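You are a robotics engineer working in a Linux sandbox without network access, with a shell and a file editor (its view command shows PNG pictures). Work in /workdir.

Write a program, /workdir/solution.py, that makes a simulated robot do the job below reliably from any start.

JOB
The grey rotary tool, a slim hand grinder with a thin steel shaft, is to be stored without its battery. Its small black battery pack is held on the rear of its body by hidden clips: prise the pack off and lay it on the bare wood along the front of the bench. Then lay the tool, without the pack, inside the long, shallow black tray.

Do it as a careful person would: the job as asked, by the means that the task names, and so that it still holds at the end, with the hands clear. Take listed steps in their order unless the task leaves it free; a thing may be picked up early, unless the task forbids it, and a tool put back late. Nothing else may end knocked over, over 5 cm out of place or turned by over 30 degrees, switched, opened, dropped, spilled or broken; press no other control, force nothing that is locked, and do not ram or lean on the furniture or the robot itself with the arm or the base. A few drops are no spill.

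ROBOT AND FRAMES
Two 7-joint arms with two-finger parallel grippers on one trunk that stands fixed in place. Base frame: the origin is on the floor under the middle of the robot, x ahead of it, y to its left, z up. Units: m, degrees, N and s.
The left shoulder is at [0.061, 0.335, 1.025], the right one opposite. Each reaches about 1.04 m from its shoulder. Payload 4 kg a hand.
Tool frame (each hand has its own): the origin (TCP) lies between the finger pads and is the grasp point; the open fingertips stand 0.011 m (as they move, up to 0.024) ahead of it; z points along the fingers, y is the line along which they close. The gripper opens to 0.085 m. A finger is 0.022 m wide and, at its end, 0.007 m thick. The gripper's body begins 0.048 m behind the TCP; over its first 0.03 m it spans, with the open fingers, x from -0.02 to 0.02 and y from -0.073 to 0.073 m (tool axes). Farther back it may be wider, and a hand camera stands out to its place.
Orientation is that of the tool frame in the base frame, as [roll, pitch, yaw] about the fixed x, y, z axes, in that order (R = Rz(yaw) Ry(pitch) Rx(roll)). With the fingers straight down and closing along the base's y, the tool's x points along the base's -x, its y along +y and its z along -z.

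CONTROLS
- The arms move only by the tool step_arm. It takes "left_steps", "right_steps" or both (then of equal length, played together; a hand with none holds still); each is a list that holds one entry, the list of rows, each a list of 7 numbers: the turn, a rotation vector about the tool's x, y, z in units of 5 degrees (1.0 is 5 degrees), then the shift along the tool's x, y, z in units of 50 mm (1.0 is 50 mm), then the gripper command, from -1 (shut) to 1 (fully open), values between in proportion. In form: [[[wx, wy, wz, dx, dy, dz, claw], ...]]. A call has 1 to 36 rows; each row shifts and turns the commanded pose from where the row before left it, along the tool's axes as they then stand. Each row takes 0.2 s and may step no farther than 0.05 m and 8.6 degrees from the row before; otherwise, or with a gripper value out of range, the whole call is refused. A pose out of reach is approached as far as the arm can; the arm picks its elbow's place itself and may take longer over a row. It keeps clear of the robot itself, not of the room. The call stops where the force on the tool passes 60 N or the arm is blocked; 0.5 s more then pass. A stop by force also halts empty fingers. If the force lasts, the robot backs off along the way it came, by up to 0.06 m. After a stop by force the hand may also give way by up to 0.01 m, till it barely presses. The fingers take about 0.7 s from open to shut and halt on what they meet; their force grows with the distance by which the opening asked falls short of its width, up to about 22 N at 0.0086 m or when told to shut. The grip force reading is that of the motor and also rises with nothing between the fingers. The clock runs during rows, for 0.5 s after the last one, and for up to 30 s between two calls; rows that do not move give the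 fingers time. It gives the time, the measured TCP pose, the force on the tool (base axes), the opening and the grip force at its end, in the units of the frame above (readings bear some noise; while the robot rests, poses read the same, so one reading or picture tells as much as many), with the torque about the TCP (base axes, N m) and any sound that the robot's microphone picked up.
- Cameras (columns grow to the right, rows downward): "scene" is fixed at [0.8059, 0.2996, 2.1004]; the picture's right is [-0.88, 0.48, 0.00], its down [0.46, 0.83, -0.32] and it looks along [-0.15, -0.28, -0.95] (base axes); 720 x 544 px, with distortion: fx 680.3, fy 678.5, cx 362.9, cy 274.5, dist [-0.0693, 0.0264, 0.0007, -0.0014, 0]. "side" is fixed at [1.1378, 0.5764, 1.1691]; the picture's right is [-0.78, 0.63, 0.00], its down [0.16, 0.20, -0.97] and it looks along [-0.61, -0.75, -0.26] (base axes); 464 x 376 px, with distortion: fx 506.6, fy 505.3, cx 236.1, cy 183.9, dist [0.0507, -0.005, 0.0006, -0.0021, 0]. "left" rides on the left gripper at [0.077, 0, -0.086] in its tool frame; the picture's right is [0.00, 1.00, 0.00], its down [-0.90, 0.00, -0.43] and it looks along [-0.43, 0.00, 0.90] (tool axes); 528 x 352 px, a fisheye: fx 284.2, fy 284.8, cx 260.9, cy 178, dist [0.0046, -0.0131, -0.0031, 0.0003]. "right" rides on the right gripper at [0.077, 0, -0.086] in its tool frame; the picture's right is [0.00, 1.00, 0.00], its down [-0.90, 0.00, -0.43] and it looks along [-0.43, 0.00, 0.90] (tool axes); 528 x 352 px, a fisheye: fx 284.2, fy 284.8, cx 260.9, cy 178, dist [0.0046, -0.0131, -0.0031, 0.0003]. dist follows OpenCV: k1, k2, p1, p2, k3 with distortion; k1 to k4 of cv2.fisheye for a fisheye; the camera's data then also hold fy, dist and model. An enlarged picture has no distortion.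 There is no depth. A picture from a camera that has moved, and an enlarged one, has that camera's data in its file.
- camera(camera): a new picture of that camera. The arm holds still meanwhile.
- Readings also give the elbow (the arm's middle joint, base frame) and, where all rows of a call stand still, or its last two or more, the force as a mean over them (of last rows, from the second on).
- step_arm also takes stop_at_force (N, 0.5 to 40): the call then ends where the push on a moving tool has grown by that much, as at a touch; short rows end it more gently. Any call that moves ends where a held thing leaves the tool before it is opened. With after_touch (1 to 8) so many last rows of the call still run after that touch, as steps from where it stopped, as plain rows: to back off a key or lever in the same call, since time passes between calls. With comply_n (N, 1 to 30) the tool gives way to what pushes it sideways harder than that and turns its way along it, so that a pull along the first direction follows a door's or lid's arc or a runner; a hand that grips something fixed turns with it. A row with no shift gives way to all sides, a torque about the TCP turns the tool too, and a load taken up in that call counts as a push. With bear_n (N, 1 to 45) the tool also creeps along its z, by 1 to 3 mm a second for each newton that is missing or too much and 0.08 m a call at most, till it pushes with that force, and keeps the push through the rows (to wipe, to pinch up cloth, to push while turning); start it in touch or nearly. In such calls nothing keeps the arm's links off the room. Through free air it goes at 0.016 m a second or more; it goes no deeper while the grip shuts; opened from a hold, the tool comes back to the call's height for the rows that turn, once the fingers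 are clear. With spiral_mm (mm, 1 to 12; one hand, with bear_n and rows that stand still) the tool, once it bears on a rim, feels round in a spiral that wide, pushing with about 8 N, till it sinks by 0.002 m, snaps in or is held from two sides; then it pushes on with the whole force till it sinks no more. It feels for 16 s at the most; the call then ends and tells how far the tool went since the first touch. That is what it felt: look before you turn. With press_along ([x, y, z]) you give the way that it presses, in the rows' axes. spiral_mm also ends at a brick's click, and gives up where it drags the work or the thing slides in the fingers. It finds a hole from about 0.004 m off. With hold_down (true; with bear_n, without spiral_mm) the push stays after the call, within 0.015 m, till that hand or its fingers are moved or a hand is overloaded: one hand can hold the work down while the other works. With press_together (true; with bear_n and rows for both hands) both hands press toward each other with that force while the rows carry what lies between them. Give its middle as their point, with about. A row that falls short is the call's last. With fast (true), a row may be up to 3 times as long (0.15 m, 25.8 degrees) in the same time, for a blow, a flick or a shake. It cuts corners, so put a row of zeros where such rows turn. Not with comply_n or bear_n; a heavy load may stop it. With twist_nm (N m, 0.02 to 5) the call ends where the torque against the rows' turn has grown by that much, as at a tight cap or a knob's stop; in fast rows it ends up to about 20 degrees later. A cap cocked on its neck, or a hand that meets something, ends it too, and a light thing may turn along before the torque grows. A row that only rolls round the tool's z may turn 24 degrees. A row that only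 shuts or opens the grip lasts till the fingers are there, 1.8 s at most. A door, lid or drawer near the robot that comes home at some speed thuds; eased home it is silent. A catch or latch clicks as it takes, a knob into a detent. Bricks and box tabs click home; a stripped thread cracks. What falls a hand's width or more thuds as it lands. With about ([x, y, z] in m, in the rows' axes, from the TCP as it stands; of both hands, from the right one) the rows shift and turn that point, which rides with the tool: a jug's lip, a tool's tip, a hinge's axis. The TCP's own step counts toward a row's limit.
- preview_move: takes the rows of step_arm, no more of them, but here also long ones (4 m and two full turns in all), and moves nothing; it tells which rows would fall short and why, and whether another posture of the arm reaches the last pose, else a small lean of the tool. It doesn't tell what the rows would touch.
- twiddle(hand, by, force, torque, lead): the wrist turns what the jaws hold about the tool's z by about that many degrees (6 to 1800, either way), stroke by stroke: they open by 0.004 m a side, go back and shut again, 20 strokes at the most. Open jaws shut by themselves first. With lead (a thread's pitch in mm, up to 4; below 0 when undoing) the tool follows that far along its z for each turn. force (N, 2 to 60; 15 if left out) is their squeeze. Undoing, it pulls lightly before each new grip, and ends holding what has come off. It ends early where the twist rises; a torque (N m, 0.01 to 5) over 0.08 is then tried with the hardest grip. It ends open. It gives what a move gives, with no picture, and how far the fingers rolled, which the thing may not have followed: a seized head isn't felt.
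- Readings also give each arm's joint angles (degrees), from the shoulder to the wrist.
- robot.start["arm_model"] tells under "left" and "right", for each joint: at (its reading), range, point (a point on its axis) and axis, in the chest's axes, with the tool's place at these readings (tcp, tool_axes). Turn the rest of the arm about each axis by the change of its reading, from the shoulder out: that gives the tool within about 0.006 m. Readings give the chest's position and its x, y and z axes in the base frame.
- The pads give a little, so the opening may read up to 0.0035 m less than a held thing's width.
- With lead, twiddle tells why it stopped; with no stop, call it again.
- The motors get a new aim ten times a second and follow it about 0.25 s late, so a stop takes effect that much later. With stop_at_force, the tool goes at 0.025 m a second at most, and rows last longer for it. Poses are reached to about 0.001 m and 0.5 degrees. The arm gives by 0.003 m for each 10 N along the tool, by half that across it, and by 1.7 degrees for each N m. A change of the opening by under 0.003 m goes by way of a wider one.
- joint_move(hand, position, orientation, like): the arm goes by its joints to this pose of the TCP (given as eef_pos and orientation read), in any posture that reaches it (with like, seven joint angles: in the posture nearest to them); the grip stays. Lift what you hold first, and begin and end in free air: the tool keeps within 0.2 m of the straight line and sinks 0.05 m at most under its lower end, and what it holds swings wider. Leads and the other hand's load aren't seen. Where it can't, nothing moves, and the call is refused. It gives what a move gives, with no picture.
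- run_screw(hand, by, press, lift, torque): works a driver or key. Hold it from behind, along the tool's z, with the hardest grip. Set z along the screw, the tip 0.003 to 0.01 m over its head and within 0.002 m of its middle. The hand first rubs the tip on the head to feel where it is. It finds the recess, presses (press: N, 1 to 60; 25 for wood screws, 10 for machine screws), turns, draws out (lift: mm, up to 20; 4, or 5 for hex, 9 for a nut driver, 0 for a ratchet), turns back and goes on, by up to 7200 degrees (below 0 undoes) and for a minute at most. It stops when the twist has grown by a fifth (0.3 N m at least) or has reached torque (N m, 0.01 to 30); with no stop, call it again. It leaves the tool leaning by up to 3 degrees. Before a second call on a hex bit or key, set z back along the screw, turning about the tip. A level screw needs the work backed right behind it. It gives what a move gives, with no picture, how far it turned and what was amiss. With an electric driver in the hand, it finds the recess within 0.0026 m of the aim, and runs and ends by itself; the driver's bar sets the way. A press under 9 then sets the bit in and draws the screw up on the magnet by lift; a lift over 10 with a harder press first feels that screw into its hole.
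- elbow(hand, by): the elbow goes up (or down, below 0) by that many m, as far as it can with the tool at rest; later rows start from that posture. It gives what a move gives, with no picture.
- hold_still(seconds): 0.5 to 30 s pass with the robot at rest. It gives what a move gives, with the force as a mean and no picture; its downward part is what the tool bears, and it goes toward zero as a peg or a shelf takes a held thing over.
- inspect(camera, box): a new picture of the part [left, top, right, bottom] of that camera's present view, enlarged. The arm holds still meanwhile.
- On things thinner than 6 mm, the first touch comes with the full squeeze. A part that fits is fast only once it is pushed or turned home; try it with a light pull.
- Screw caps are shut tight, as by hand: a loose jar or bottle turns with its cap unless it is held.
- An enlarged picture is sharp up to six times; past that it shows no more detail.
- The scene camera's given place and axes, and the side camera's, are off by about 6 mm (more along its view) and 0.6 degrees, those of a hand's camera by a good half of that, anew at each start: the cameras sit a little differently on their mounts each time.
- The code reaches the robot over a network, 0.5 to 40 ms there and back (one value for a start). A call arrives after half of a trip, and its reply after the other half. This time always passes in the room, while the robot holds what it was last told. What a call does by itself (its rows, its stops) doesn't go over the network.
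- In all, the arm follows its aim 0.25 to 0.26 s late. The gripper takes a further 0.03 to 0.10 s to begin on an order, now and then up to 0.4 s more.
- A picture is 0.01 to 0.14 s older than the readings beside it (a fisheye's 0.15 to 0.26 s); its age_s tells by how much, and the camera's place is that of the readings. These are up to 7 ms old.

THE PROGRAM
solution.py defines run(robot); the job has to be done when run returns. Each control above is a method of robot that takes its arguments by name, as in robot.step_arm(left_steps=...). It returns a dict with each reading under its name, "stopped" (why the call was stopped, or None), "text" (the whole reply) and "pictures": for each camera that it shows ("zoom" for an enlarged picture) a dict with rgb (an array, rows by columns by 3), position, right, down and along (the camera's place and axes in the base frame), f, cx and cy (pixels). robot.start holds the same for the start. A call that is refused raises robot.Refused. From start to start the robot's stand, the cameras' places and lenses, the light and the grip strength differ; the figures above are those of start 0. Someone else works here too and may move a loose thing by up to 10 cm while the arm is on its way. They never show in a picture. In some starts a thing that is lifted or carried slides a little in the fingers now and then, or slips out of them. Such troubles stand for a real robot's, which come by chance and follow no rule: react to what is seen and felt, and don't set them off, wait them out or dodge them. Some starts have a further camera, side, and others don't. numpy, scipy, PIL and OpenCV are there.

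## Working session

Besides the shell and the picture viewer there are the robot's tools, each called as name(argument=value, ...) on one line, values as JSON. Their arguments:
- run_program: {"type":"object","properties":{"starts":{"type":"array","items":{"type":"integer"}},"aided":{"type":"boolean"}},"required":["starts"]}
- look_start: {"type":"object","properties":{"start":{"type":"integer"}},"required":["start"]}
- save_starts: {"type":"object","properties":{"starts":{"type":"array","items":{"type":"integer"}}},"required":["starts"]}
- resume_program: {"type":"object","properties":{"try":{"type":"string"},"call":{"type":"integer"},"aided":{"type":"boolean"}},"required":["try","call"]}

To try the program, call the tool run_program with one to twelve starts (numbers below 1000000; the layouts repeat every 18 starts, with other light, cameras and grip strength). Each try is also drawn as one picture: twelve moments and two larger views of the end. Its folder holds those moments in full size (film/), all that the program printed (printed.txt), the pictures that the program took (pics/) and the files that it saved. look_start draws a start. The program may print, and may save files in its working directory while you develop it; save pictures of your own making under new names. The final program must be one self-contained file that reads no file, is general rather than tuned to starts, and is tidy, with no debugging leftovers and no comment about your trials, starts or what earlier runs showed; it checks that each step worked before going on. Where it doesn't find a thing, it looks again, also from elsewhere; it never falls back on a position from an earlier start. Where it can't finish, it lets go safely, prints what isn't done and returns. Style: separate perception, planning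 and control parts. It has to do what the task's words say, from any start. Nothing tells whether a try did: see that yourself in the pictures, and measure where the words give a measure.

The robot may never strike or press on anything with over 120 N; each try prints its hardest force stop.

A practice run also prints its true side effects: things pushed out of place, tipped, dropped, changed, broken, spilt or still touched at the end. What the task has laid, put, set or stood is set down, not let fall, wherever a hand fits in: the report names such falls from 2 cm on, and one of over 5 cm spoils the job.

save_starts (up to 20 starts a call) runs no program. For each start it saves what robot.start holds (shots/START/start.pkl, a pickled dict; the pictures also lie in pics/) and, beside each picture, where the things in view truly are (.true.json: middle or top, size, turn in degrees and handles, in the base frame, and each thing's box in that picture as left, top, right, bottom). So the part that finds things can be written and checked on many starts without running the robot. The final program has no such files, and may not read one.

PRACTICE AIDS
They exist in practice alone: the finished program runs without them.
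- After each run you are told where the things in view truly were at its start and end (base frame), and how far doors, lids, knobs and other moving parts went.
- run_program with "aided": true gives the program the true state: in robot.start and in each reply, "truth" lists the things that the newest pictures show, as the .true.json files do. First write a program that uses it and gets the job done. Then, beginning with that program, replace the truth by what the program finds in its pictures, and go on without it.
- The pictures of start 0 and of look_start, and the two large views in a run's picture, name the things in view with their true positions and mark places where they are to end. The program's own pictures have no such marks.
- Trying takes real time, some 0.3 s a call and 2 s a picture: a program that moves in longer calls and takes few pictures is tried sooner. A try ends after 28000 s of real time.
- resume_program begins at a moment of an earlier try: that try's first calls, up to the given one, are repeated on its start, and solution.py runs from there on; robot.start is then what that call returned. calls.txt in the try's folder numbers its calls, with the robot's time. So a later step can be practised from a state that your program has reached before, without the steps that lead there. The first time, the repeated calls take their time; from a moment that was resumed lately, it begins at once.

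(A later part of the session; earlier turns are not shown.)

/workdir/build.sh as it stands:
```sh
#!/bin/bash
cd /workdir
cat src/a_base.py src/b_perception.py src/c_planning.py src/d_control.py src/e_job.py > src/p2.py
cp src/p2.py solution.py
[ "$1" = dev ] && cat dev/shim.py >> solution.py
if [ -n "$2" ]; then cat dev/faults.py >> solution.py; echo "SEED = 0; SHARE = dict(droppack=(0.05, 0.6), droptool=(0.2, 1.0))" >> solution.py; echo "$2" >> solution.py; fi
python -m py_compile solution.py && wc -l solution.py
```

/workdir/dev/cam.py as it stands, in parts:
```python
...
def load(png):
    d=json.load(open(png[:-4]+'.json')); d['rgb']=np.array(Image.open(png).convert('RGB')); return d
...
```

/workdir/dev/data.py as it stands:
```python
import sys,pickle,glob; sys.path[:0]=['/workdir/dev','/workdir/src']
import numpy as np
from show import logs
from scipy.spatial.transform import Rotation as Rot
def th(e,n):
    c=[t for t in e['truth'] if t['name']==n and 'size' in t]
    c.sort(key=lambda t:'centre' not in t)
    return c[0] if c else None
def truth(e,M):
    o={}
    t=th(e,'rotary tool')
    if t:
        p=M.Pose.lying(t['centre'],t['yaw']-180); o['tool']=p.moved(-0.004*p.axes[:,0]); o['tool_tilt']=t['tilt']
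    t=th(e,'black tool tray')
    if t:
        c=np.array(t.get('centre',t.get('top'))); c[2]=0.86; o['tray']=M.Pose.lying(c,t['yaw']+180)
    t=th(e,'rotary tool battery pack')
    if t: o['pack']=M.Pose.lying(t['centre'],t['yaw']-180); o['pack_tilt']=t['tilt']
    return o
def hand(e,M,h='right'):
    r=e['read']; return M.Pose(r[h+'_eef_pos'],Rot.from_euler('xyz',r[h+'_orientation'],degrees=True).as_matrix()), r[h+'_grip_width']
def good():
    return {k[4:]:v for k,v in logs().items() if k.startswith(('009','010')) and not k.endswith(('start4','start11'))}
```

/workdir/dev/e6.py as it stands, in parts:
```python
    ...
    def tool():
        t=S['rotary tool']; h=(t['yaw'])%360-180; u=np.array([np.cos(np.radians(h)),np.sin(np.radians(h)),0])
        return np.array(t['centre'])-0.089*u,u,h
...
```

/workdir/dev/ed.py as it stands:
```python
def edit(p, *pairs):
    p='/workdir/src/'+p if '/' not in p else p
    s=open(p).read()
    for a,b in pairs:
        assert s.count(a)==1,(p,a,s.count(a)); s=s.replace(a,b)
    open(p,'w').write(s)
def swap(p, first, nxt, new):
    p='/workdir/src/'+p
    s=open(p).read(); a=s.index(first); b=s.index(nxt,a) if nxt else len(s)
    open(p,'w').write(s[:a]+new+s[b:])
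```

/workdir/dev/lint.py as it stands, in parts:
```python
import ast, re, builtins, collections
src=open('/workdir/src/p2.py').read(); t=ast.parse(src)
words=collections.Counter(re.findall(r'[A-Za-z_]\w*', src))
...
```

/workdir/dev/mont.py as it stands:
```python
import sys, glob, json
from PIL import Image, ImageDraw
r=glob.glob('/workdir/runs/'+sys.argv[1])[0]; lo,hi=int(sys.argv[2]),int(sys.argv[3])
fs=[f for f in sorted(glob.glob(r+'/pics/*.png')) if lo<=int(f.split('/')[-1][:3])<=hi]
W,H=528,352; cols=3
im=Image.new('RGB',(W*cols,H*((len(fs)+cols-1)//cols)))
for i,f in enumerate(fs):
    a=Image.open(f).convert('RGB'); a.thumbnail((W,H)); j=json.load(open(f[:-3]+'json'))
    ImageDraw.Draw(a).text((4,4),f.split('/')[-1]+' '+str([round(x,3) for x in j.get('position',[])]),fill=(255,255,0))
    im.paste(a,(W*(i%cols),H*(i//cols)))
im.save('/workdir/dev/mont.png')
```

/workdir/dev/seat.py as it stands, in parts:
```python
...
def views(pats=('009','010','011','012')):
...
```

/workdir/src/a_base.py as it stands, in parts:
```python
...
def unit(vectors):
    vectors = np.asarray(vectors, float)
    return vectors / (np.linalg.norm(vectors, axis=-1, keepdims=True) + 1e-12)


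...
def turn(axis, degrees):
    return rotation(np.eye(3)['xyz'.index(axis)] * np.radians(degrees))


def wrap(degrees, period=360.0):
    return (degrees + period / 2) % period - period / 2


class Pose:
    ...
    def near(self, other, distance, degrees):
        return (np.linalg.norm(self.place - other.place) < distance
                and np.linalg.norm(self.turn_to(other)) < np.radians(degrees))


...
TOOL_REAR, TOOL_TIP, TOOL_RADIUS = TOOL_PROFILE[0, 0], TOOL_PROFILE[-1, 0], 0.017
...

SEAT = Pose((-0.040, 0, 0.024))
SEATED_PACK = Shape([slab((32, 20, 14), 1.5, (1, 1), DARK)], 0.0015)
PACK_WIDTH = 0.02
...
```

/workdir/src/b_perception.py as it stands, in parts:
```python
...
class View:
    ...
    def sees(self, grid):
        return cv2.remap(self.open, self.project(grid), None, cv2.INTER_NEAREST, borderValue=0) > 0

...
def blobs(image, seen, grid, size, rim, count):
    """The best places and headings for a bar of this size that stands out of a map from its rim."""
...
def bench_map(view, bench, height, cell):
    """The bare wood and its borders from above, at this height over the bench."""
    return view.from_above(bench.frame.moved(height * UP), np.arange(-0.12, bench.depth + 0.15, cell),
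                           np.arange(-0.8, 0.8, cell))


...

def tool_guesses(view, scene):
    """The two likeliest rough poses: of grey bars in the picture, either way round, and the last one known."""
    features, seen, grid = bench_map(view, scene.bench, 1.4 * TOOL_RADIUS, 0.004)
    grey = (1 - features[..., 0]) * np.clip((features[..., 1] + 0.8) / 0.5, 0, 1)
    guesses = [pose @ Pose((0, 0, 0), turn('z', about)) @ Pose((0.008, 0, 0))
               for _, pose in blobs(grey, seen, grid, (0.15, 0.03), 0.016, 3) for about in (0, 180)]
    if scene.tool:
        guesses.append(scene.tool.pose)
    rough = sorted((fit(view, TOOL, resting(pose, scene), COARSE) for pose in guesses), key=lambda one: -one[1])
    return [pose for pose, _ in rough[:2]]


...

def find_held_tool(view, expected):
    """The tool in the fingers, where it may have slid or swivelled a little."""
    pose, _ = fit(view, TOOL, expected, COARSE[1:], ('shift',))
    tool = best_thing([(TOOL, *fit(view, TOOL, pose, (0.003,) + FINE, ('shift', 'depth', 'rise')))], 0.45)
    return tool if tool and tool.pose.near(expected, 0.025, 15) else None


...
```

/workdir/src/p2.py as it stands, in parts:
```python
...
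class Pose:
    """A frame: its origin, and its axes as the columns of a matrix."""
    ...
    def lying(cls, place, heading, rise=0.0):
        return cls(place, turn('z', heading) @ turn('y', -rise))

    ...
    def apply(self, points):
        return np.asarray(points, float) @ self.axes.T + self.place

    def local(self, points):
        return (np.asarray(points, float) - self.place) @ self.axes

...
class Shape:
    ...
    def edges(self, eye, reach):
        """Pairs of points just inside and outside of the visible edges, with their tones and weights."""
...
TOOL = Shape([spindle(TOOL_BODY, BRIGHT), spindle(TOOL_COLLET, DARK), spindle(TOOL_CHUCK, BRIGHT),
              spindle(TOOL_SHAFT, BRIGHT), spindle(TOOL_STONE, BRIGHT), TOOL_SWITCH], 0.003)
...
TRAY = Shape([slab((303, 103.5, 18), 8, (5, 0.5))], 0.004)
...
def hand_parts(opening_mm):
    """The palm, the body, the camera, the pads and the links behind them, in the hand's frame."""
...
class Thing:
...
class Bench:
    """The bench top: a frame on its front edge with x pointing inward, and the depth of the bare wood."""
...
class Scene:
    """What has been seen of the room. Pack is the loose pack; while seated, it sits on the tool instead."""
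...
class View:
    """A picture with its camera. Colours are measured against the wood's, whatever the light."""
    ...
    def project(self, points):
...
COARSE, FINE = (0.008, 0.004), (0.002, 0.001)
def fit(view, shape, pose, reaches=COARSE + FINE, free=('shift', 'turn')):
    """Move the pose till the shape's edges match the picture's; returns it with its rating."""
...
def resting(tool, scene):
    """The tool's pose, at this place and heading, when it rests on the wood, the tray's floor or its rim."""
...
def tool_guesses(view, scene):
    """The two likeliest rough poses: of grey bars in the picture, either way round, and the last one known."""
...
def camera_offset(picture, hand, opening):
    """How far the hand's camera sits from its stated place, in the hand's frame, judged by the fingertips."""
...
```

View /workdir/dev/mont.png

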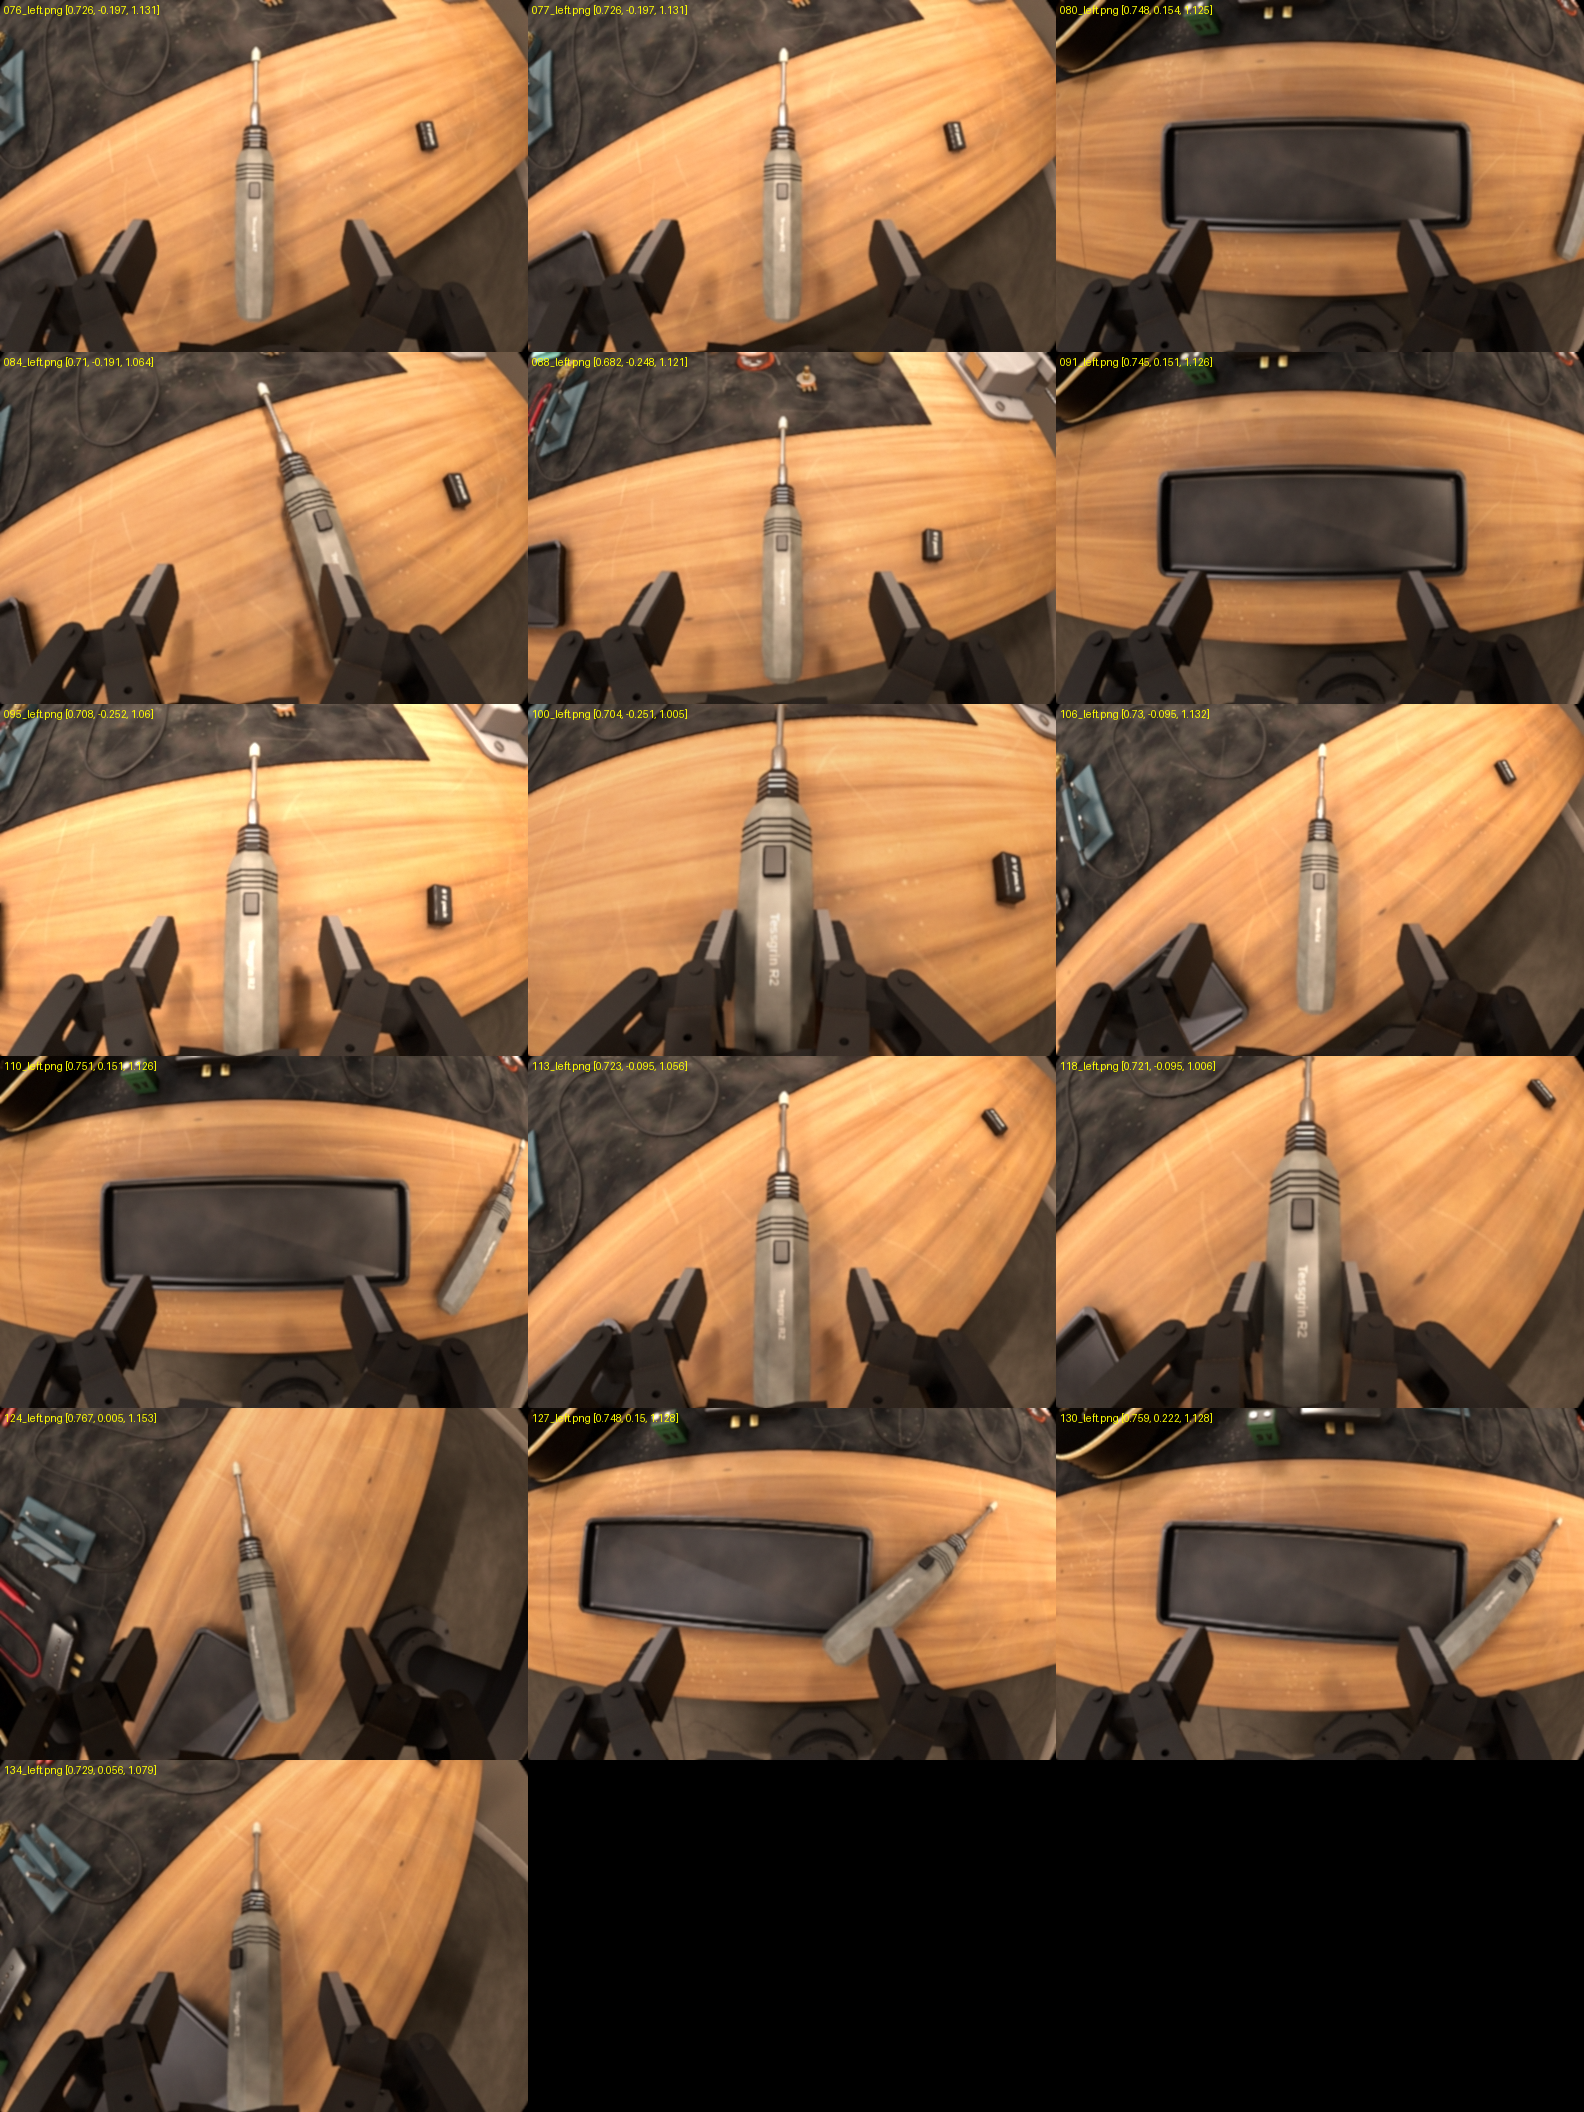

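```bash
cd /workdir && sed -n 66,80p runs/019_start102/log.txt | cut -c1-250; cat > solution.py <<'EOF'
import numpy as np
def run(robot):
    s = robot.start
    print(s['text'][:900])
    print([k for k in s])
    for c in ('left', 'scene'):
        x = robot.camera(camera=c)
        for t in x.get('truth') or []:
            if 'centre' in t and t['name'] in ('rotary tool', 'black tool tray'): print(c, t['name'], t['centre'], t['yaw'], t['tilt'])
EOF
```

```text
  94.4 store_tool/transfer_tool/move l [0.7323, 0.0055, 0.925] F [1.8, 1.5, 0.6] w 0.0001 j [-12, 60, -59, 76, 42, 27, 14] ['stopped in row 14 (left hand): the held thing left the tool; the commanded pose is now the measured one']
Setback: what the left hand held has slipped out.
  96.0 carry_out/let_go/release l [0.7191, 0.0217, 0.9791] F [-0.2, -0.1, -0.2] w 0.0001 j [-16, 56, -64, 76, 39, 33, 16] 
  97.7 look_at/bring/travel l [0.7449, -0.014, 1.0341] F [0.7, -0.5, -0.6] w 0.0853 j [12, 60, -50, 25, 32, 80, 25] 
  pic 14 left look_at/view/view tool [0.735, -0.094, 0.877] 134/45 pack [0.727, -0.358, 0.867] 155/0 tray [0.75, 0.15, 0.869] -90/0
     find_tool [ 0.7329 -0.0926  0.8758] h -45.5 rise 0.0 rate 0.54 ERR [ 0.8 -1.4 -1.2] 0.5 1.4s
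 100.7 look_at/bring/travel l [0.7257, -0.0886, 1.0165] F [0.5, 0.7, -1.0] w 0.0853 j [11, 53, -47, 52, 36, 51, -1] 
  pic 15 left look_at/view/view tool [0.735, -0.094, 0.877] 134/45 pack [0.727, -0.358, 0.867] 155/0 tray [0.75, 0.15, 0.869] -90/0
     find_tool [ 0.7324 -0.0906  0.8758] h -45.5 rise 0.0 rate 0.57 ERR [ 0.2  0.6 -1.2] 0.5 1.4s
 104.3 look_at/bring/travel l [0.7187, 0.1539, 1.0163] F [0.4, 0.0, 0.5] w 0.0853 j [4, 39, -30, 66, 34, 58, -38] 
  pic 16 left look_at/view/view tool [0.735, -0.094, 0.877] 134/45 pack [0.727, -0.358, 0.867] 155/0 tray [0.75, 0.15, 0.869] -90/0
     find_tray [0.7505 0.1525 0.8678] h 90.2 rise 0.0 rate 0.75 ERR [ 0.5  2.5 -1.2] 0.2 0.7s
     plan_transfers (7, [('left', 0.066, [-0.0065, 0.0, 0.015], [0.71, 0.0, -0.71], [0.75, 0.202, 0.879], [0.0, 0.0, 1.0], -90), ('left', 0.066, [-0.004, 0.0, 0.0164], [0.5, 0.0, -0.87], [0.75, 0.202, 0.879], [0.0, 0.0, 1.0], -90)]) 0.2s
 107.6 hover/bring/travel l [0.7253, -0.0855, 0.9453] F [0.2, -0.1, 0.3] w 0.0663 j [6, 54, -44, 72, 46, 24, -12] 
  pic 17 left track_tool/view/view tool [0.735, -0.094, 0.877] 134/45 pack [0.727, -0.358, 0.867] 155/0 tray [0.75, 0.15, 0.869] -90/0
```

resume_program(try="018_start102", call=97, aided=true)

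```text
start 102: the program ran to its end; ended at 149 s after 2 calls; force stops 0; side effects: rotary tool was dropped, not set down; rotary tool was let fall 7 cm into its place; picture: runs/020_start102/film.png
truly, at the start (base frame, m): rotary tool middle [0.686, -0.15, 0.877], turned 180.0 degrees; bench front strip top [0.755, 0.45, 0.86], turned -90.0 degrees; black tool tray top [0.75, 0.15, 0.863], turned -90.0 degrees; rotary tool battery pack middle [0.642, -0.15, 0.901], turned 180.0 degrees; black tool tray middle [0.75, 0.15, 0.869], turned -90.0 degrees
truly, at the end (base frame, m): rotary tool middle [0.752, 0.201, 0.881], turned 92.0 degrees; bench front strip top [0.755, 0.45, 0.86], turned -90.0 degrees; black tool tray top [0.75, 0.152, 0.863], turned -90.0 degrees; rotary tool switch middle [0.753, 0.174, 0.901], slid to 0.0 (shut 0.0, open 0.012); black tool tray middle [0.75, 0.152, 0.869], turned -90.0 degrees; rotary tool spindle middle [0.757, 0.072, 0.881], turned to -0.0 degrees (shut 0.0, open 360.0); green battery middle [0.91, 0.265, 0.887], turned -90.0 degrees; black spare pickup middle [0.94, 0.19, 0.873], turned -90.0 degrees; rotary tool battery pack middle [0.729, -0.409, 0.867], turned 161.0 degrees; soldering iron middle [1.041, 0.065, 0.904], turned 0.0 degrees
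truly, parts that move: rotary tool switch slides from 0 (shut) to 12 (open) mm: 0 at the start, 0 to 0 on the way, 0 at the end; rotary tool spindle turns from 0 (shut) to 360 (open) degrees: 0 at the start, 0 to 0 on the way, -0 at the end; top tool chest drawer slides from 0 (shut) to 375 (open) mm: 0 at the start, 0 to 0 on the way, 0 at the end; second tool chest drawer slides from 0 (shut) to 375 (open) mm: 0 at the start, 0 to 0 on the way, 0 at the end; third tool chest drawer slides from 0 (shut) to 375 (open) mm: 0 at the start, 0 to 0 on the way, 0 at the end; vice jaw slides from 0 (shut) to 80 (open) mm: -0 at the start, -0 to -0 on the way, -0 at the end; tailpiece turns from 0 (shut) to 110 (open) degrees: -0 at the start, -0 to -0 on the way, -0 at the end
time: 149.0
left_eef_pos: [0.5949, 0.1781, 0.9301]
left_orientation: [-167.6, -50.4, -152.4]
left_wrist_force: [0.7, 0.2, 0.0]
left_ft_torque: [0.01, 0.04, -0.02]
left_grip_width: 0.0001
left_grasp_force: 20.4
left_joint angles: [-10.5, 79.9, -72.3, 24.2, 22.9, 117.4, 121.1]
left_elbow: [0.4635, 0.4153, 1.1037]
left hand out of reach, approached as far as the arm can: row 7 (row 7: joint 6 at its end (1 is at the shoulder); short by 0.003 m and 1.0 degrees)
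right_eef_pos: [0.3916, -0.398, 1.1217]
right_orientation: [-179.9, -15.6, 0.4]
right_wrist_force: [-1.2, 0.8, -0.4]
right_ft_torque: [-0.02, -0.02, -0.02]
right_grip_width: 0.0852
right_grasp_force: 0.0
right_joint angles: [13.5, -9.2, 24.1, 102.3, 0.7, 70.8, 11.1]
right_elbow: [-0.001, -0.354, 1.4393]
left joints allow a turn about the tool's z of: [50.0, -310.0]
chest position: [-0.0, 0.0, 1.0247]
chest axes: [[1.0, 0.0, 0.0], [0.0
['stopped', 'text', 'time', 'left_eef_pos', 'left_orientation', 'left_wrist_force', 'left_ft_torque', 'left_grip_width', 'left_grasp_force', 'left_joint angles', 'left_elbow', 'left hand out of reach, approached as far as the arm can', 'right_eef_pos', 'right_orientation', 'right_wrist_force', 'right_ft_torque', 'right_grip_width', 'right_grasp_force', 'right_joint angles', 'right_elbow', "left joints allow a turn about the tool's z of", 'chest position', 'chest axes', 'truth', 'pictures', 'arm_model']
left rotary tool [0.752, 0.201, 0.881] 92.0 0
left black tool tray [0.75, 0.152, 0.869] -90.0 0
scene rotary tool [0.752, 0.201, 0.881] 92.0 0
scene black tool tray [0.75, 0.152, 0.869] -90.0 0
```

```bash
cd /workdir && cp dev/clean_v1.py solution.py; ls runs/018_start111/pics | grep png | tr '\n' ' '; ls runs/018_start102/pics | grep png | sed -n 26,40p | tr '\n' ' '; python dev/mont.py 018_start111 72 112
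```

```text
000_left.png 000_right.png 000_scene.png 000_side.png 001_scene.png 009_right.png 010_right.png 013_right.png 021_right.png 023_right.png 029_right.png 033_right.png 047_right.png 061_left.png 062_left.png 065_left.png 069_left.png 075_left.png 081_left.png 084_left.png 088_left.png 092_left.png 098_left.png 104_left.png 108_left.png 111_left.png 115_scene.png 118_left.png 122_left.png 125_left.png 128_left.png 132_left.png 135_left.png 138_left.png 142_left.png 145_left.png 148_left.png 152_left.png 156_left.png 159_left.png 162_left.png 165_left.png 169_left.png 172_left.png 177_left.png 183_left.png 187_left.png 190_left.png 193_scene.png 196_left.png 199_left.png 202_left.png 206_left.png 209_left.png 212_left.png 215_left.png 219_left.png 223_left.png 230_left.png 233_left.png 236_left.png 239_scene.png 242_left.png 245_left.png 248_left.png 252_left.png 255_left.png 258_left.png 261_left.png 266_left.png 272_left.png 275_left.png 278_left.png 282_scene.png 285_left.png 288_left.png 291_left.png 294_left.png 300_left.png 306_left.png 309_left.png 312_left.png 317_left.png 323_left.png 326_left.png 329_left.png 333_scene.png 336_left.png 339_left.png 342_left.png 345_left.png 348_left.png 353_left.png 359_left.png 362_left.png 365_left.png 368_left.png 371_left.png 376_left.png 110_left.png 113_left.png 118_left.png 124_left.png 127_left.png 130_left.png 134_left.png 139_left.png 144_left.png 148_left.png 151_scene.png 154_left.png 157_left.png 161_left.png 164_left.png 
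```

View /workdir/dev/mont.png

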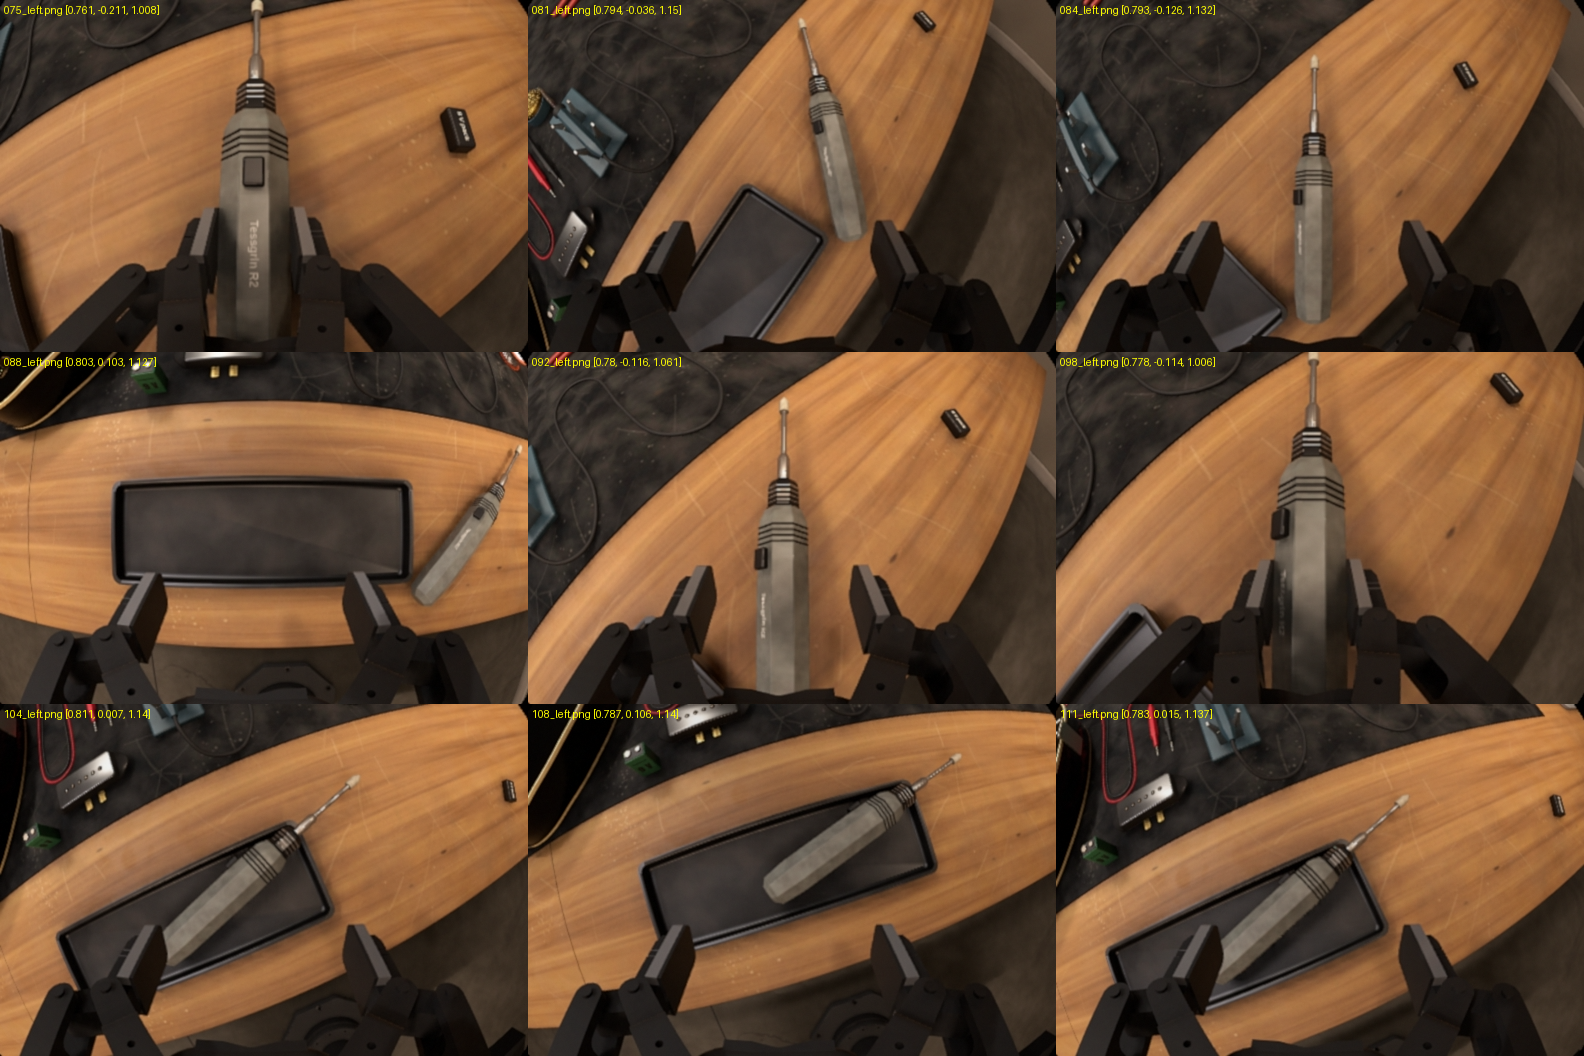

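```bash
cd /workdir && cat > dev/raw.py <<'EOF'
import sys, glob, json, numpy as np
from PIL import Image
sys.path.insert(0,'/workdir/src')
import p2
from p2 import *
CAM=np.array([[0,1,0],[-0.9026,0,-0.4305],[-0.4305,0,0.9026]])
def pic(run,name):
    f=glob.glob('/workdir/runs/%s/pics/%s*.png'%(run,name))[0]
    j=json.load(open(f[:-3]+'json')); j['rgb']=np.array(Image.open(f).convert('RGB')); return j
def hand_of(p):
    A=np.array([p['right'],p['down'],p['along']]).T@CAM
    return Pose(np.array(p['position'])-A@(0.077,0,-0.086),A)
def view(run,name,opening,off):
    p=pic(run,name)
    if p.get('model')!='fisheye': return View(p)
    h=hand_of(p); return View(p,h.axes@off,[(hand_parts(round(1000*opening)),h)])
def calib(run,name):
    p=pic(run,name); return camera_offset(p,hand_of(p),0.085)
def scene(x,tray,th=90):
    return Scene(Bench(Pose.lying((x,0,0.86),0),0.24),Thing(TRAY,Pose.lying((*tray,0.869),th)),seated=False)
def true_tool(c,yaw,rise=0):
    return Pose.lying(c,yaw+180,rise)@Pose((-0.004,0,0))
def draw(v,p,shape,pose,scale=2):
    im=cv2.resize(p['rgb'],None,fx=scale,fy=scale)
    pairs,_,_=shape.edges(pose.local(v.eye),0.0001)
    for q in v.project(pose.apply(pairs[0])): cv2.circle(im,tuple(int(a) for a in q*scale+0.5),1,(0,255,0),-1)
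    return im
EOF
cat > /tmp/t1.py <<'EOF'
import sys; sys.path.insert(0,'/workdir/dev')
from raw import *
def go(run,off,sc,T,names):
    for n,o in names:
        v=view(run,n,o,off); sc.tool=None
        out=[]
        for pose in tool_guesses(v,sc):
            pose,_=fit(v,TOOL,resting(pose,sc),(COARSE[1],FINE[0])); pose,r=fit(v,TOOL,resting(pose,sc),FINE)
            out.append('%s h%.0f r%.1f %.2f'%(((pose.place-T.place)*1000).round(),pose.heading,pose.rise,r))
        a,r=fit(v,TOOL,resting(T,sc),FINE); b,r2=fit(v,TOOL,a,FINE,('shift','turn','depth','rise'))
        print(n,out,'| from truth %.2f'%r,((a.place-T.place)*1000).round(),'%.1f'%a.rise,'free %.2f'%r2,((b.place-T.place)*1000).round(),'%.1f'%b.rise)
off=calib('018_start111','061'); print(off)
go('018_start111',off,scene(0.685,(0.8,0.1)),true_tool((0.811,0.04,0.882),108),[(n,0.085) for n in ('104','108','111','115','118','122','125','128','132','135','138','142','145','148','152','156','159','162','165','169','172','177','183')])
off=calib('018_start102','076'); print(off)
for sc in scene(0.635,(0.787,0.317),83),scene(0.635,(0.76,0.22),86):
  go('018_start102',off,sc,true_tool((0.753,0.138,0.889),127),[(n,0.085) for n in ('144','148','151','154','157','161')])
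EOF
./build.sh >/dev/null; python /tmp/t1.py
```

```text
[ 0.00160311  0.00318929 -0.00463301]
104 ['[-6. 14. -1.] h109 r0.6 0.64', '[-6. 15. -1.] h109 r0.6 0.64'] | from truth 0.62 [-1. -0. -1.] 0.9 free 0.62 [-1. -0. -1.] 2.5
108 ['[-2.  0. -1.] h-71 r0.9 0.62', '[-7. 14. -2.] h109 r0.0 0.50'] | from truth 0.62 [-3.  0. -1.] 0.9 free 0.64 [-2. -0. -3.] 0.7
111 ['[-7. 14. -1.] h109 r0.6 0.66', '[-2. -1. -1.] h-71 r0.9 0.63'] | from truth 0.63 [-2. -1. -1.] 0.9 free 0.63 [-2. -1. -3.] 2.1
115 ['[-14.  -2.  -1.] h-72 r0.9 0.70', '[-19.  13.  -2.] h109 r0.4 0.49'] | from truth 0.18 [ 5.  5. -1.] 0.9 free 0.18 [4. 6. 4.] -5.1
118 ['[  2. -12.   4.] h110 r-1.3 0.47', '[  2. -11.   4.] h109 r-1.3 0.47'] | from truth 0.62 [-2. -0. -1.] 0.9 free 0.62 [-2. -0. -0.] 1.4
122 ['[-2.  0. -1.] h-71 r0.9 0.63', '[-7. 14. -2.] h109 r0.0 0.49'] | from truth 0.63 [-2.  0. -1.] 0.9 free 0.63 [-2.  0. -2.] 1.2
125 ['[-7. 15. -1.] h109 r0.6 0.65', '[-2.  1. -1.] h-71 r0.9 0.62'] | from truth 0.62 [-2.  1. -1.] 0.9 free 0.63 [-2.  1. -3.] 1.9
128 ['[-8. 15. -1.] h109 r0.6 0.64', '[  0. -11.   4.] h109 r-1.3 0.49'] | from truth 0.62 [-3. -0. -1.] 0.9 free 0.62 [-3.  0.  2.] 1.3
132 ['[-2.  2. -1.] h-71 r0.9 0.63', '[-6. 15. -2.] h109 r0.0 0.49'] | from truth 0.63 [-2.  2. -1.] 0.9 free 0.63 [-1.  1. -2.] 0.8
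135 ['[-7. 15. -1.] h109 r0.6 0.61', '[-2.  1. -1.] h-71 r0.9 0.61'] | from truth 0.61 [-2.  1. -1.] 0.9 free 0.62 [-2.  1. -3.] 2.1
138 ['[-1.  1. -1.] h-71 r0.9 0.62', '[-1.  1. -1.] h-71 r0.9 0.62'] | from truth 0.62 [-1.  1. -1.] 0.9 free 0.62 [-1.  3.  1.] -1.2
142 ['[-2.  1. -1.] h-71 r0.9 0.62', '[-1. -2. -1.] h110 r0.6 0.53'] | from truth 0.62 [-2.  1. -1.] 0.9 free 0.63 [-2.  1. -3.] 1.8
145 ['[-1.  1. -1.] h-71 r0.9 0.64', '[-6. 15. -2.] h109 r0.0 0.49'] | from truth 0.64 [-1.  1. -1.] 0.9 free 0.64 [-1.  1. -2.] 0.9
148 ['[-206. -503.   -5.] h171 r0.0 0.14', '[-212. -509.   -5.] h-1 r0.0 0.12'] | from truth 0.00 [ 0.  0. -1.] 0.9 free 0.00 [ 0.  0. -1.] 0.9
152 ['[-46. 297.  -0.] h-92 r4.3 0.32', '[39. 18. 13.] h90 r0.0 0.21'] | from truth 0.17 [-0.  5. -1.] 0.9 free 0.15 [ 9. 40. 21.] 0.2
156 ['[ 217. -702.   -5.] h2 r0.0 0.31', '[-211. -679.   -5.] h180 r0.0 0.26'] | from truth 0.00 [ 0.  0. -1.] 0.9 free 0.00 [ 0.  0. -1.] 0.9
159 ['[-6. 17. -1.] h109 r0.6 0.66', '[-0. -1. -1.] h108 r0.6 0.54'] | from truth 0.64 [-1.  2. -1.] 0.9 free 0.64 [-1.  2. -1.] 1.9
162 ['[-2.  0. -1.] h-71 r0.9 0.62', '[-7. 14. -2.] h109 r0.0 0.49'] | from truth 0.62 [-2.  0. -1.] 0.9 free 0.62 [-2.  0. -1.] 0.4
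165 ['[-6. 15. -1.] h109 r0.6 0.65', '[-2.  1. -1.] h-71 r0.9 0.61'] | from truth 0.61 [-2.  1. -1.] 0.9 free 0.62 [-1.  1. -5.] 2.2
169 ['[-2.  2. -1.] h-71 r0.9 0.60', '[-7. 15. -2.] h109 r0.0 0.49'] | from truth 0.60 [-2.  2. -1.] 0.9 free 0.62 [-2.  1. -4.] 1.1
172 ['[-3. -1. -1.] h-71 r0.9 0.60', '[-7. 12. -2.] h109 r0.0 0.51'] | from truth 0.60 [-3. -1. -1.] 0.9 free 0.61 [-3. -0.  0.] 1.1
177 ['[-6. -6. -2.] h116 r0.4 0.31', '[ 26. -76.  10.] h-69 r9.6 0.27'] | from truth 0.48 [-2.  0. -1.] 0.9 free 0.48 [-1. -1. -4.] 1.7
183 ['[-1. -5. -1.] h109 r0.6 0.52', '[  3. -18.   2.] h-72 r3.9 0.48'] | from truth 0.63 [-2. -2. -1.] 0.9 free 0.64 [-1. -2. -3.] 2.3
[-0.00344615  0.0060975   0.00077095]
144 ['[-1.  1.  1.] h-53 r-8.3 0.57', '[-9. 12.  2.] h127 r10.8 0.50'] | from truth 0.57 [-1.  1.  0.] -8.1 free 0.57 [-1.  1. -3.] -6.5
148 ['[-2.  2.  1.] h-53 r-8.3 0.51', '[ 1. -2. -1.] h127 r9.2 0.24'] | from truth 0.52 [-2.  2.  0.] -8.1 free 0.55 [-1.  1. -2.] -8.6
151 ['[-1.  4.  1.] h-54 r-8.4 0.63', '[-9. 15.  2.] h127 r11.0 0.36'] | from truth 0.64 [-1.  4.  0.] -8.1 free 0.67 [ -1.   8. -10.] -6.6
154 ['[-2. -0.  0.] h-53 r-8.1 0.52', '[-9.  9.  1.] h127 r10.5 0.42'] | from truth 0.52 [-2. -0.  0.] -8.1 free 0.59 [-2.  0. -4.] -6.8
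157 ['[-0.  1.  1.] h-53 r-8.3 0.56', '[-9. 13.  2.] h127 r10.8 0.49'] | from truth 0.56 [-0.  1.  0.] -8.1 free 0.56 [-0.  2.  0.] -7.3
161 ['[-1.  1.  1.] h-53 r-8.3 0.53', '[ 26. -35. -12.] h-53 r0.0 0.26'] | from truth 0.53 [-1.  1.  0.] -8.1 free 0.54 [-0.  1. -1.] -9.2
144 ['[-9. 12. -0.] h127 r7.3 0.52', '[-9. 12. -0.] h127 r7.3 0.52'] | from truth 0.51 [-2.  2.  3.] -2.0 free 0.58 [-1.  1. -3.] -6.4
148 ['[-1.  0.  3.] h-53 r-2.1 0.37', '[-1.  0.  3.] h-53 r-2.1 0.37'] | from truth 0.37 [-1.  0.  3.] -2.0 free 0.55 [-1.  1. -3.] -8.5
151 ['[-1.  3.  3.] h-55 r-2.0 0.67', '[-9. 16. -0.] h126 r7.3 0.36'] | from truth 0.67 [-1.  3.  3.] -2.0 free 0.68 [ -1.   8. -10.] -5.9
154 ['[-2.  0.  3.] h-53 r-2.3 0.47', '[-2.  0.  3.] h-53 r-2.3 0.47'] | from truth 0.49 [-2.  0.  3.] -2.0 free 0.59 [-2.  0. -4.] -6.9
157 ['[-9. 13. -0.] h127 r7.3 0.50', '[-9. 13. -0.] h127 r7.3 0.50'] | from truth 0.51 [-1.  3.  3.] -2.0 free 0.56 [-0.  2.  0.] -7.3
161 ['[-1.  0.  3.] h-53 r-2.1 0.37', '[-1.  0.  3.] h-53 r-2.1 0.37'] | from truth 0.37 [-1.  0.  3.] -2.0 free 0.54 [-1.  1. -2.] -8.4
```

```bash
cd /workdir && cat dev/seat.py | head -40; ls runs | tr '\n' ' '; ls runs/*/log.pkl | wc -l; du -sh runs
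```

```text
from data import *
import p2 as M, cv2, os
def views(pats=('009','010','011','012')):
    for f in sorted(glob.glob('/workdir/runs/0*/log.pkl')):
        k=f.split('/')[-2]
        if not k.startswith(pats): continue
        if k[:3] in('009','010') and k.endswith(('start4','start11')): continue
        L=pickle.load(open(f,'rb')); off={}
        for i,e in enumerate(L):
            if e['cam'] not in('left','right') or not e.get('truth'): continue
            hp,w=hand(e,M,e['cam'])
            if e['cam'] not in off and w>0.08:
                o=M.camera_offset(e['pic'],hp,w)
                if o is not None: off[e['cam']]=o
            hid=[(M.hand_parts(round(1000*hand(e,M,h)[1])),hand(e,M,h)[0]) for h in('left','right')]
            yield k,i,e,M.View(e['pic'],hp.axes@off.get(e['cam'],np.zeros(3)),hid),truth(e,M),hp,w
if __name__=='__main__':
    out=[]; seen=set()
    for k,i,e,v,t,hp,w in views():
        if 'tool' not in t or w<0.08 or t['tool_tilt']>3: continue
        seat=t['tool']@M.SEAT
        if M.unit(v.eye-seat.place)[2]<0.8: continue
        seated='pack' in t and np.linalg.norm(t['pack'].place-seat.place)<0.004
        key=(k,seated,e['cam'])
        if key in seen: continue
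        seen.add(key)
        pose,r=M.fit(v,M.TOOL,t['tool'],(0.004,0.002,0.001))
        out.append((k,i,seated,e['pic'],v,pose,r))
    pickle.dump(out,open('/tmp/seat.pkl','wb')); print(len(out))
002_start0 003_start0 004_start0 005_start0 006_start1 007_start1 008_start0 008_start1 009_start0 009_start1 010_start10 010_start11 010_start2 010_start3 010_start4 010_start5 010_start6 010_start7 010_start8 010_start9 011_start1 012_start0 012_start1 012_start2 012_start4 013_start0 013_start1 014_start2 014_start3 014_start5 014_start6 014_start7 014_start8 015_start10 015_start11 015_start12 015_start13 015_start2 015_start9 016_start14 016_start15 016_start16 016_start17 016_start18 016_start19 017_start20 017_start21 017_start22 017_start23 017_start24 017_start25 018_start100 018_start101 018_start102 018_start103 018_start104 018_start105 018_start106 018_start107 018_start108 018_start109 018_start110 018_start111 019_start102 019_start111 020_start102 45
1.3G	runs
```

```bash
cd /workdir && cat dev/data.py; cat > /tmp/e3.py <<'EOF'
import sys; sys.path.insert(0,'/workdir/dev')
from ed import edit, swap
swap('b_perception.py','def tool_guesses(view, scene):','def find_held_tool(','''def evidence(view, pose, rating):
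    """A fit of the tool counts for less where part of it is out of sight, as its shaft may be if it is reversed."""
    pairs, _, weights = TOOL.edges(pose.local(view.eye), FINE[-1])
    return rating * (1 + np.average(view.sees(pose.apply(pairs)).all(axis=0), weights=weights)) / 2


def tool_guesses(view, scene):
    """The likeliest rough pose, of the grey bars in the picture and the last one known, either way round."""
    features, seen, grid = bench_map(view, scene.bench, 1.4 * TOOL_RADIUS, 0.004)
    grey = (1 - features[..., 0]) * np.clip((features[..., 1] + 0.8) / 0.5, 0, 1)
    guesses = [pose @ Pose((0.008, 0, 0)) for _, pose in blobs(grey, seen, grid, (0.15, 0.03), 0.016, 3)]
    guesses += [pose @ REVERSED for pose in guesses] + ([scene.tool.pose] if scene.tool else [])
    rough = [fit(view, TOOL, resting(pose, scene), COARSE) for pose in guesses]
    best = sorted(rough, key=lambda one: -evidence(view, *one))[:2]
    if len(best) == 2 and best[0][0].near(best[1][0], 0.01, 10):
        best[1] = fit(view, TOOL, resting(best[0][0] @ REVERSED, scene), COARSE)
    return [pose for pose, _ in best]


def best_tool(view, fits, least):
    pose, rating = max(fits, key=lambda one: evidence(view, *one), default=(None, 0))
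    return Thing(TOOL, pose) if rating > least else None


def find_tool(view, scene):
    """The tool as it rests on the bench or the tray; if that fits poorly, at whatever tilt the picture shows."""
    fits = []
    for pose in tool_guesses(view, scene):
        pose, _ = fit(view, TOOL, resting(pose, scene), (COARSE[1], FINE[0]))
        fits.append(fit(view, TOOL, resting(pose, scene), FINE))
    return best_tool(view, fits, 0.47) or best_tool(
        view, [fit(view, TOOL, pose, COARSE[1:] + FINE, ('shift', 'turn', 'rise')) for pose, _ in fits], 0.5)


def find_tool_at_any_height(view, scene):
    """The tool with its distance taken from its known size, which tells the height of the bench."""
    fits = [fit(view, TOOL, pose, free=('shift', 'turn', 'depth')) for pose in tool_guesses(view, scene)]
    return best_tool(view, fits, 0.55)


''')
edit('a_base.py',('''
SEAT = Pose(''','''REVERSED = Pose((-0.016, 0, 0), turn('z', 180))    # the other way round, with the body in the same place

SEAT = Pose('''))
EOF
python /tmp/e3.py; ./build.sh; cp dev/clean_v1.py dev/old.py
cat > dev/regr.py <<'EOF'
import sys; sys.path.insert(0,'/workdir/dev'); sys.path.insert(0,'/workdir/src')
from seat import *
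import raw, old, time
from multiprocessing import Pool
def cases():
    for k,i,e,v,t,hp,w in views(('014','015','016','019')):
        if 'tool' in t and 'tray' in t and any(s in e['tag'] for s in ('look_at','track_tool')) and t['tool'].place[2]<0.9 and v.sees(t['tool'].apply([[[0.02,0,0]]]))[0,0] and M.unit(v.eye-t['tool'].place)[2]>0.7:
            yield k+'/%d'%i,v,raw.scene(t['tray'].place[0]-0.115,t['tray'].place[:2],t['tray'].heading),t['tool']
    off=raw.calib('018_start111','061')
    for n in ('104','108','111','115','118','122','125','128','132','135','138','142','145','159','162','165','169','172','177','183'):
        yield '111/'+n,raw.view('018_start111',n,0.066 if n=='177' else 0.085,off),raw.scene(0.685,(0.8,0.1)),raw.true_tool((0.811,0.04,0.882),108)
    off=raw.calib('018_start102','076')
    for sc in raw.scene(0.635,(0.787,0.317),83),raw.scene(0.635,(0.76,0.22),86):
        for n in ('144','148','151','154','157','161'):
            yield '102/'+n,raw.view('018_start102',n,0.085,off),sc,raw.true_tool((0.753,0.138,0.889),127)
def one(c):
    n,v,sc,T=c; r=[]
    for mod in (old,M):
        sc.tool=None; t0=time.process_time(); f=mod.find_tool(v,sc); dt=time.process_time()-t0
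        r.append(('none' if f is None else 'ok' if np.linalg.norm((f.pose.place-T.place)[:2])<(0.02 if 0 else 0.008) and abs(M.wrap(f.pose.heading-T.heading))<4 else 'BAD %s %.0f'%(((f.pose.place-T.place)*1000).round(),M.wrap(f.pose.heading-T.heading)),dt))
    return n,r
if __name__=='__main__':
    C=list(cases()); print(len(C))
    with Pool(2) as p: R=p.map(one,C,4)
    for n,r in R:
        if r[0][0]!='ok' or r[1][0]!='ok': print(n,r[0][0],'->',r[1][0])
    print([sum(r[j][0]=='ok' for n,r in R) for j in (0,1)],[np.mean([r[j][1] for n,r in R]) for j in (0,1)])
EOF
cd dev; OMP_NUM_THREADS=1 timeout 570 python regr.py
```

```text
import sys,pickle,glob; sys.path[:0]=['/workdir/dev','/workdir/src']
import numpy as np
from show import logs
from scipy.spatial.transform import Rotation as Rot
def th(e,n):
    c=[t for t in e['truth'] if t['name']==n and 'size' in t]
    c.sort(key=lambda t:'centre' not in t)
    return c[0] if c else None
def truth(e,M):
    o={}
    t=th(e,'rotary tool')
    if t:
        p=M.Pose.lying(t['centre'],t['yaw']-180); o['tool']=p.moved(-0.004*p.axes[:,0]); o['tool_tilt']=t['tilt']
    t=th(e,'black tool tray')
    if t:
        c=np.array(t.get('centre',t.get('top'))); c[2]=0.86; o['tray']=M.Pose.lying(c,t['yaw']+180)
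    t=th(e,'rotary tool battery pack')
    if t: o['pack']=M.Pose.lying(t['centre'],t['yaw']-180); o['pack_tilt']=t['tilt']
    return o
def hand(e,M,h='right'):
    r=e['read']; return M.Pose(r[h+'_eef_pos'],Rot.from_euler('xyz',r[h+'_orientation'],degrees=True).as_matrix()), r[h+'_grip_width']
def good():
    return {k[4:]:v for k,v in logs().items() if k.startswith(('009','010')) and not k.endswith(('start4','start11'))}
1504 solution.pyTraceback (most recent call last):
  File "/workdir/dev/regr.py", line 2, in <module>
    from seat import *
  File "/workdir/dev/seat.py", line 1, in <module>
    from data import *
  File "/workdir/dev/data.py", line 3, in <module>
    from show import logs
  File "/workdir/dev/show.py", line 2, in <module>
    from mont import mont
  File "/workdir/dev/mont.py", line 3, in <module>
    r=glob.glob('/workdir/runs/'+sys.argv[1])[0]; lo,hi=int(sys.argv[2]),int(sys.argv[3])
                                 ~~~~~~~~^^^
IndexError: list index out of range
```

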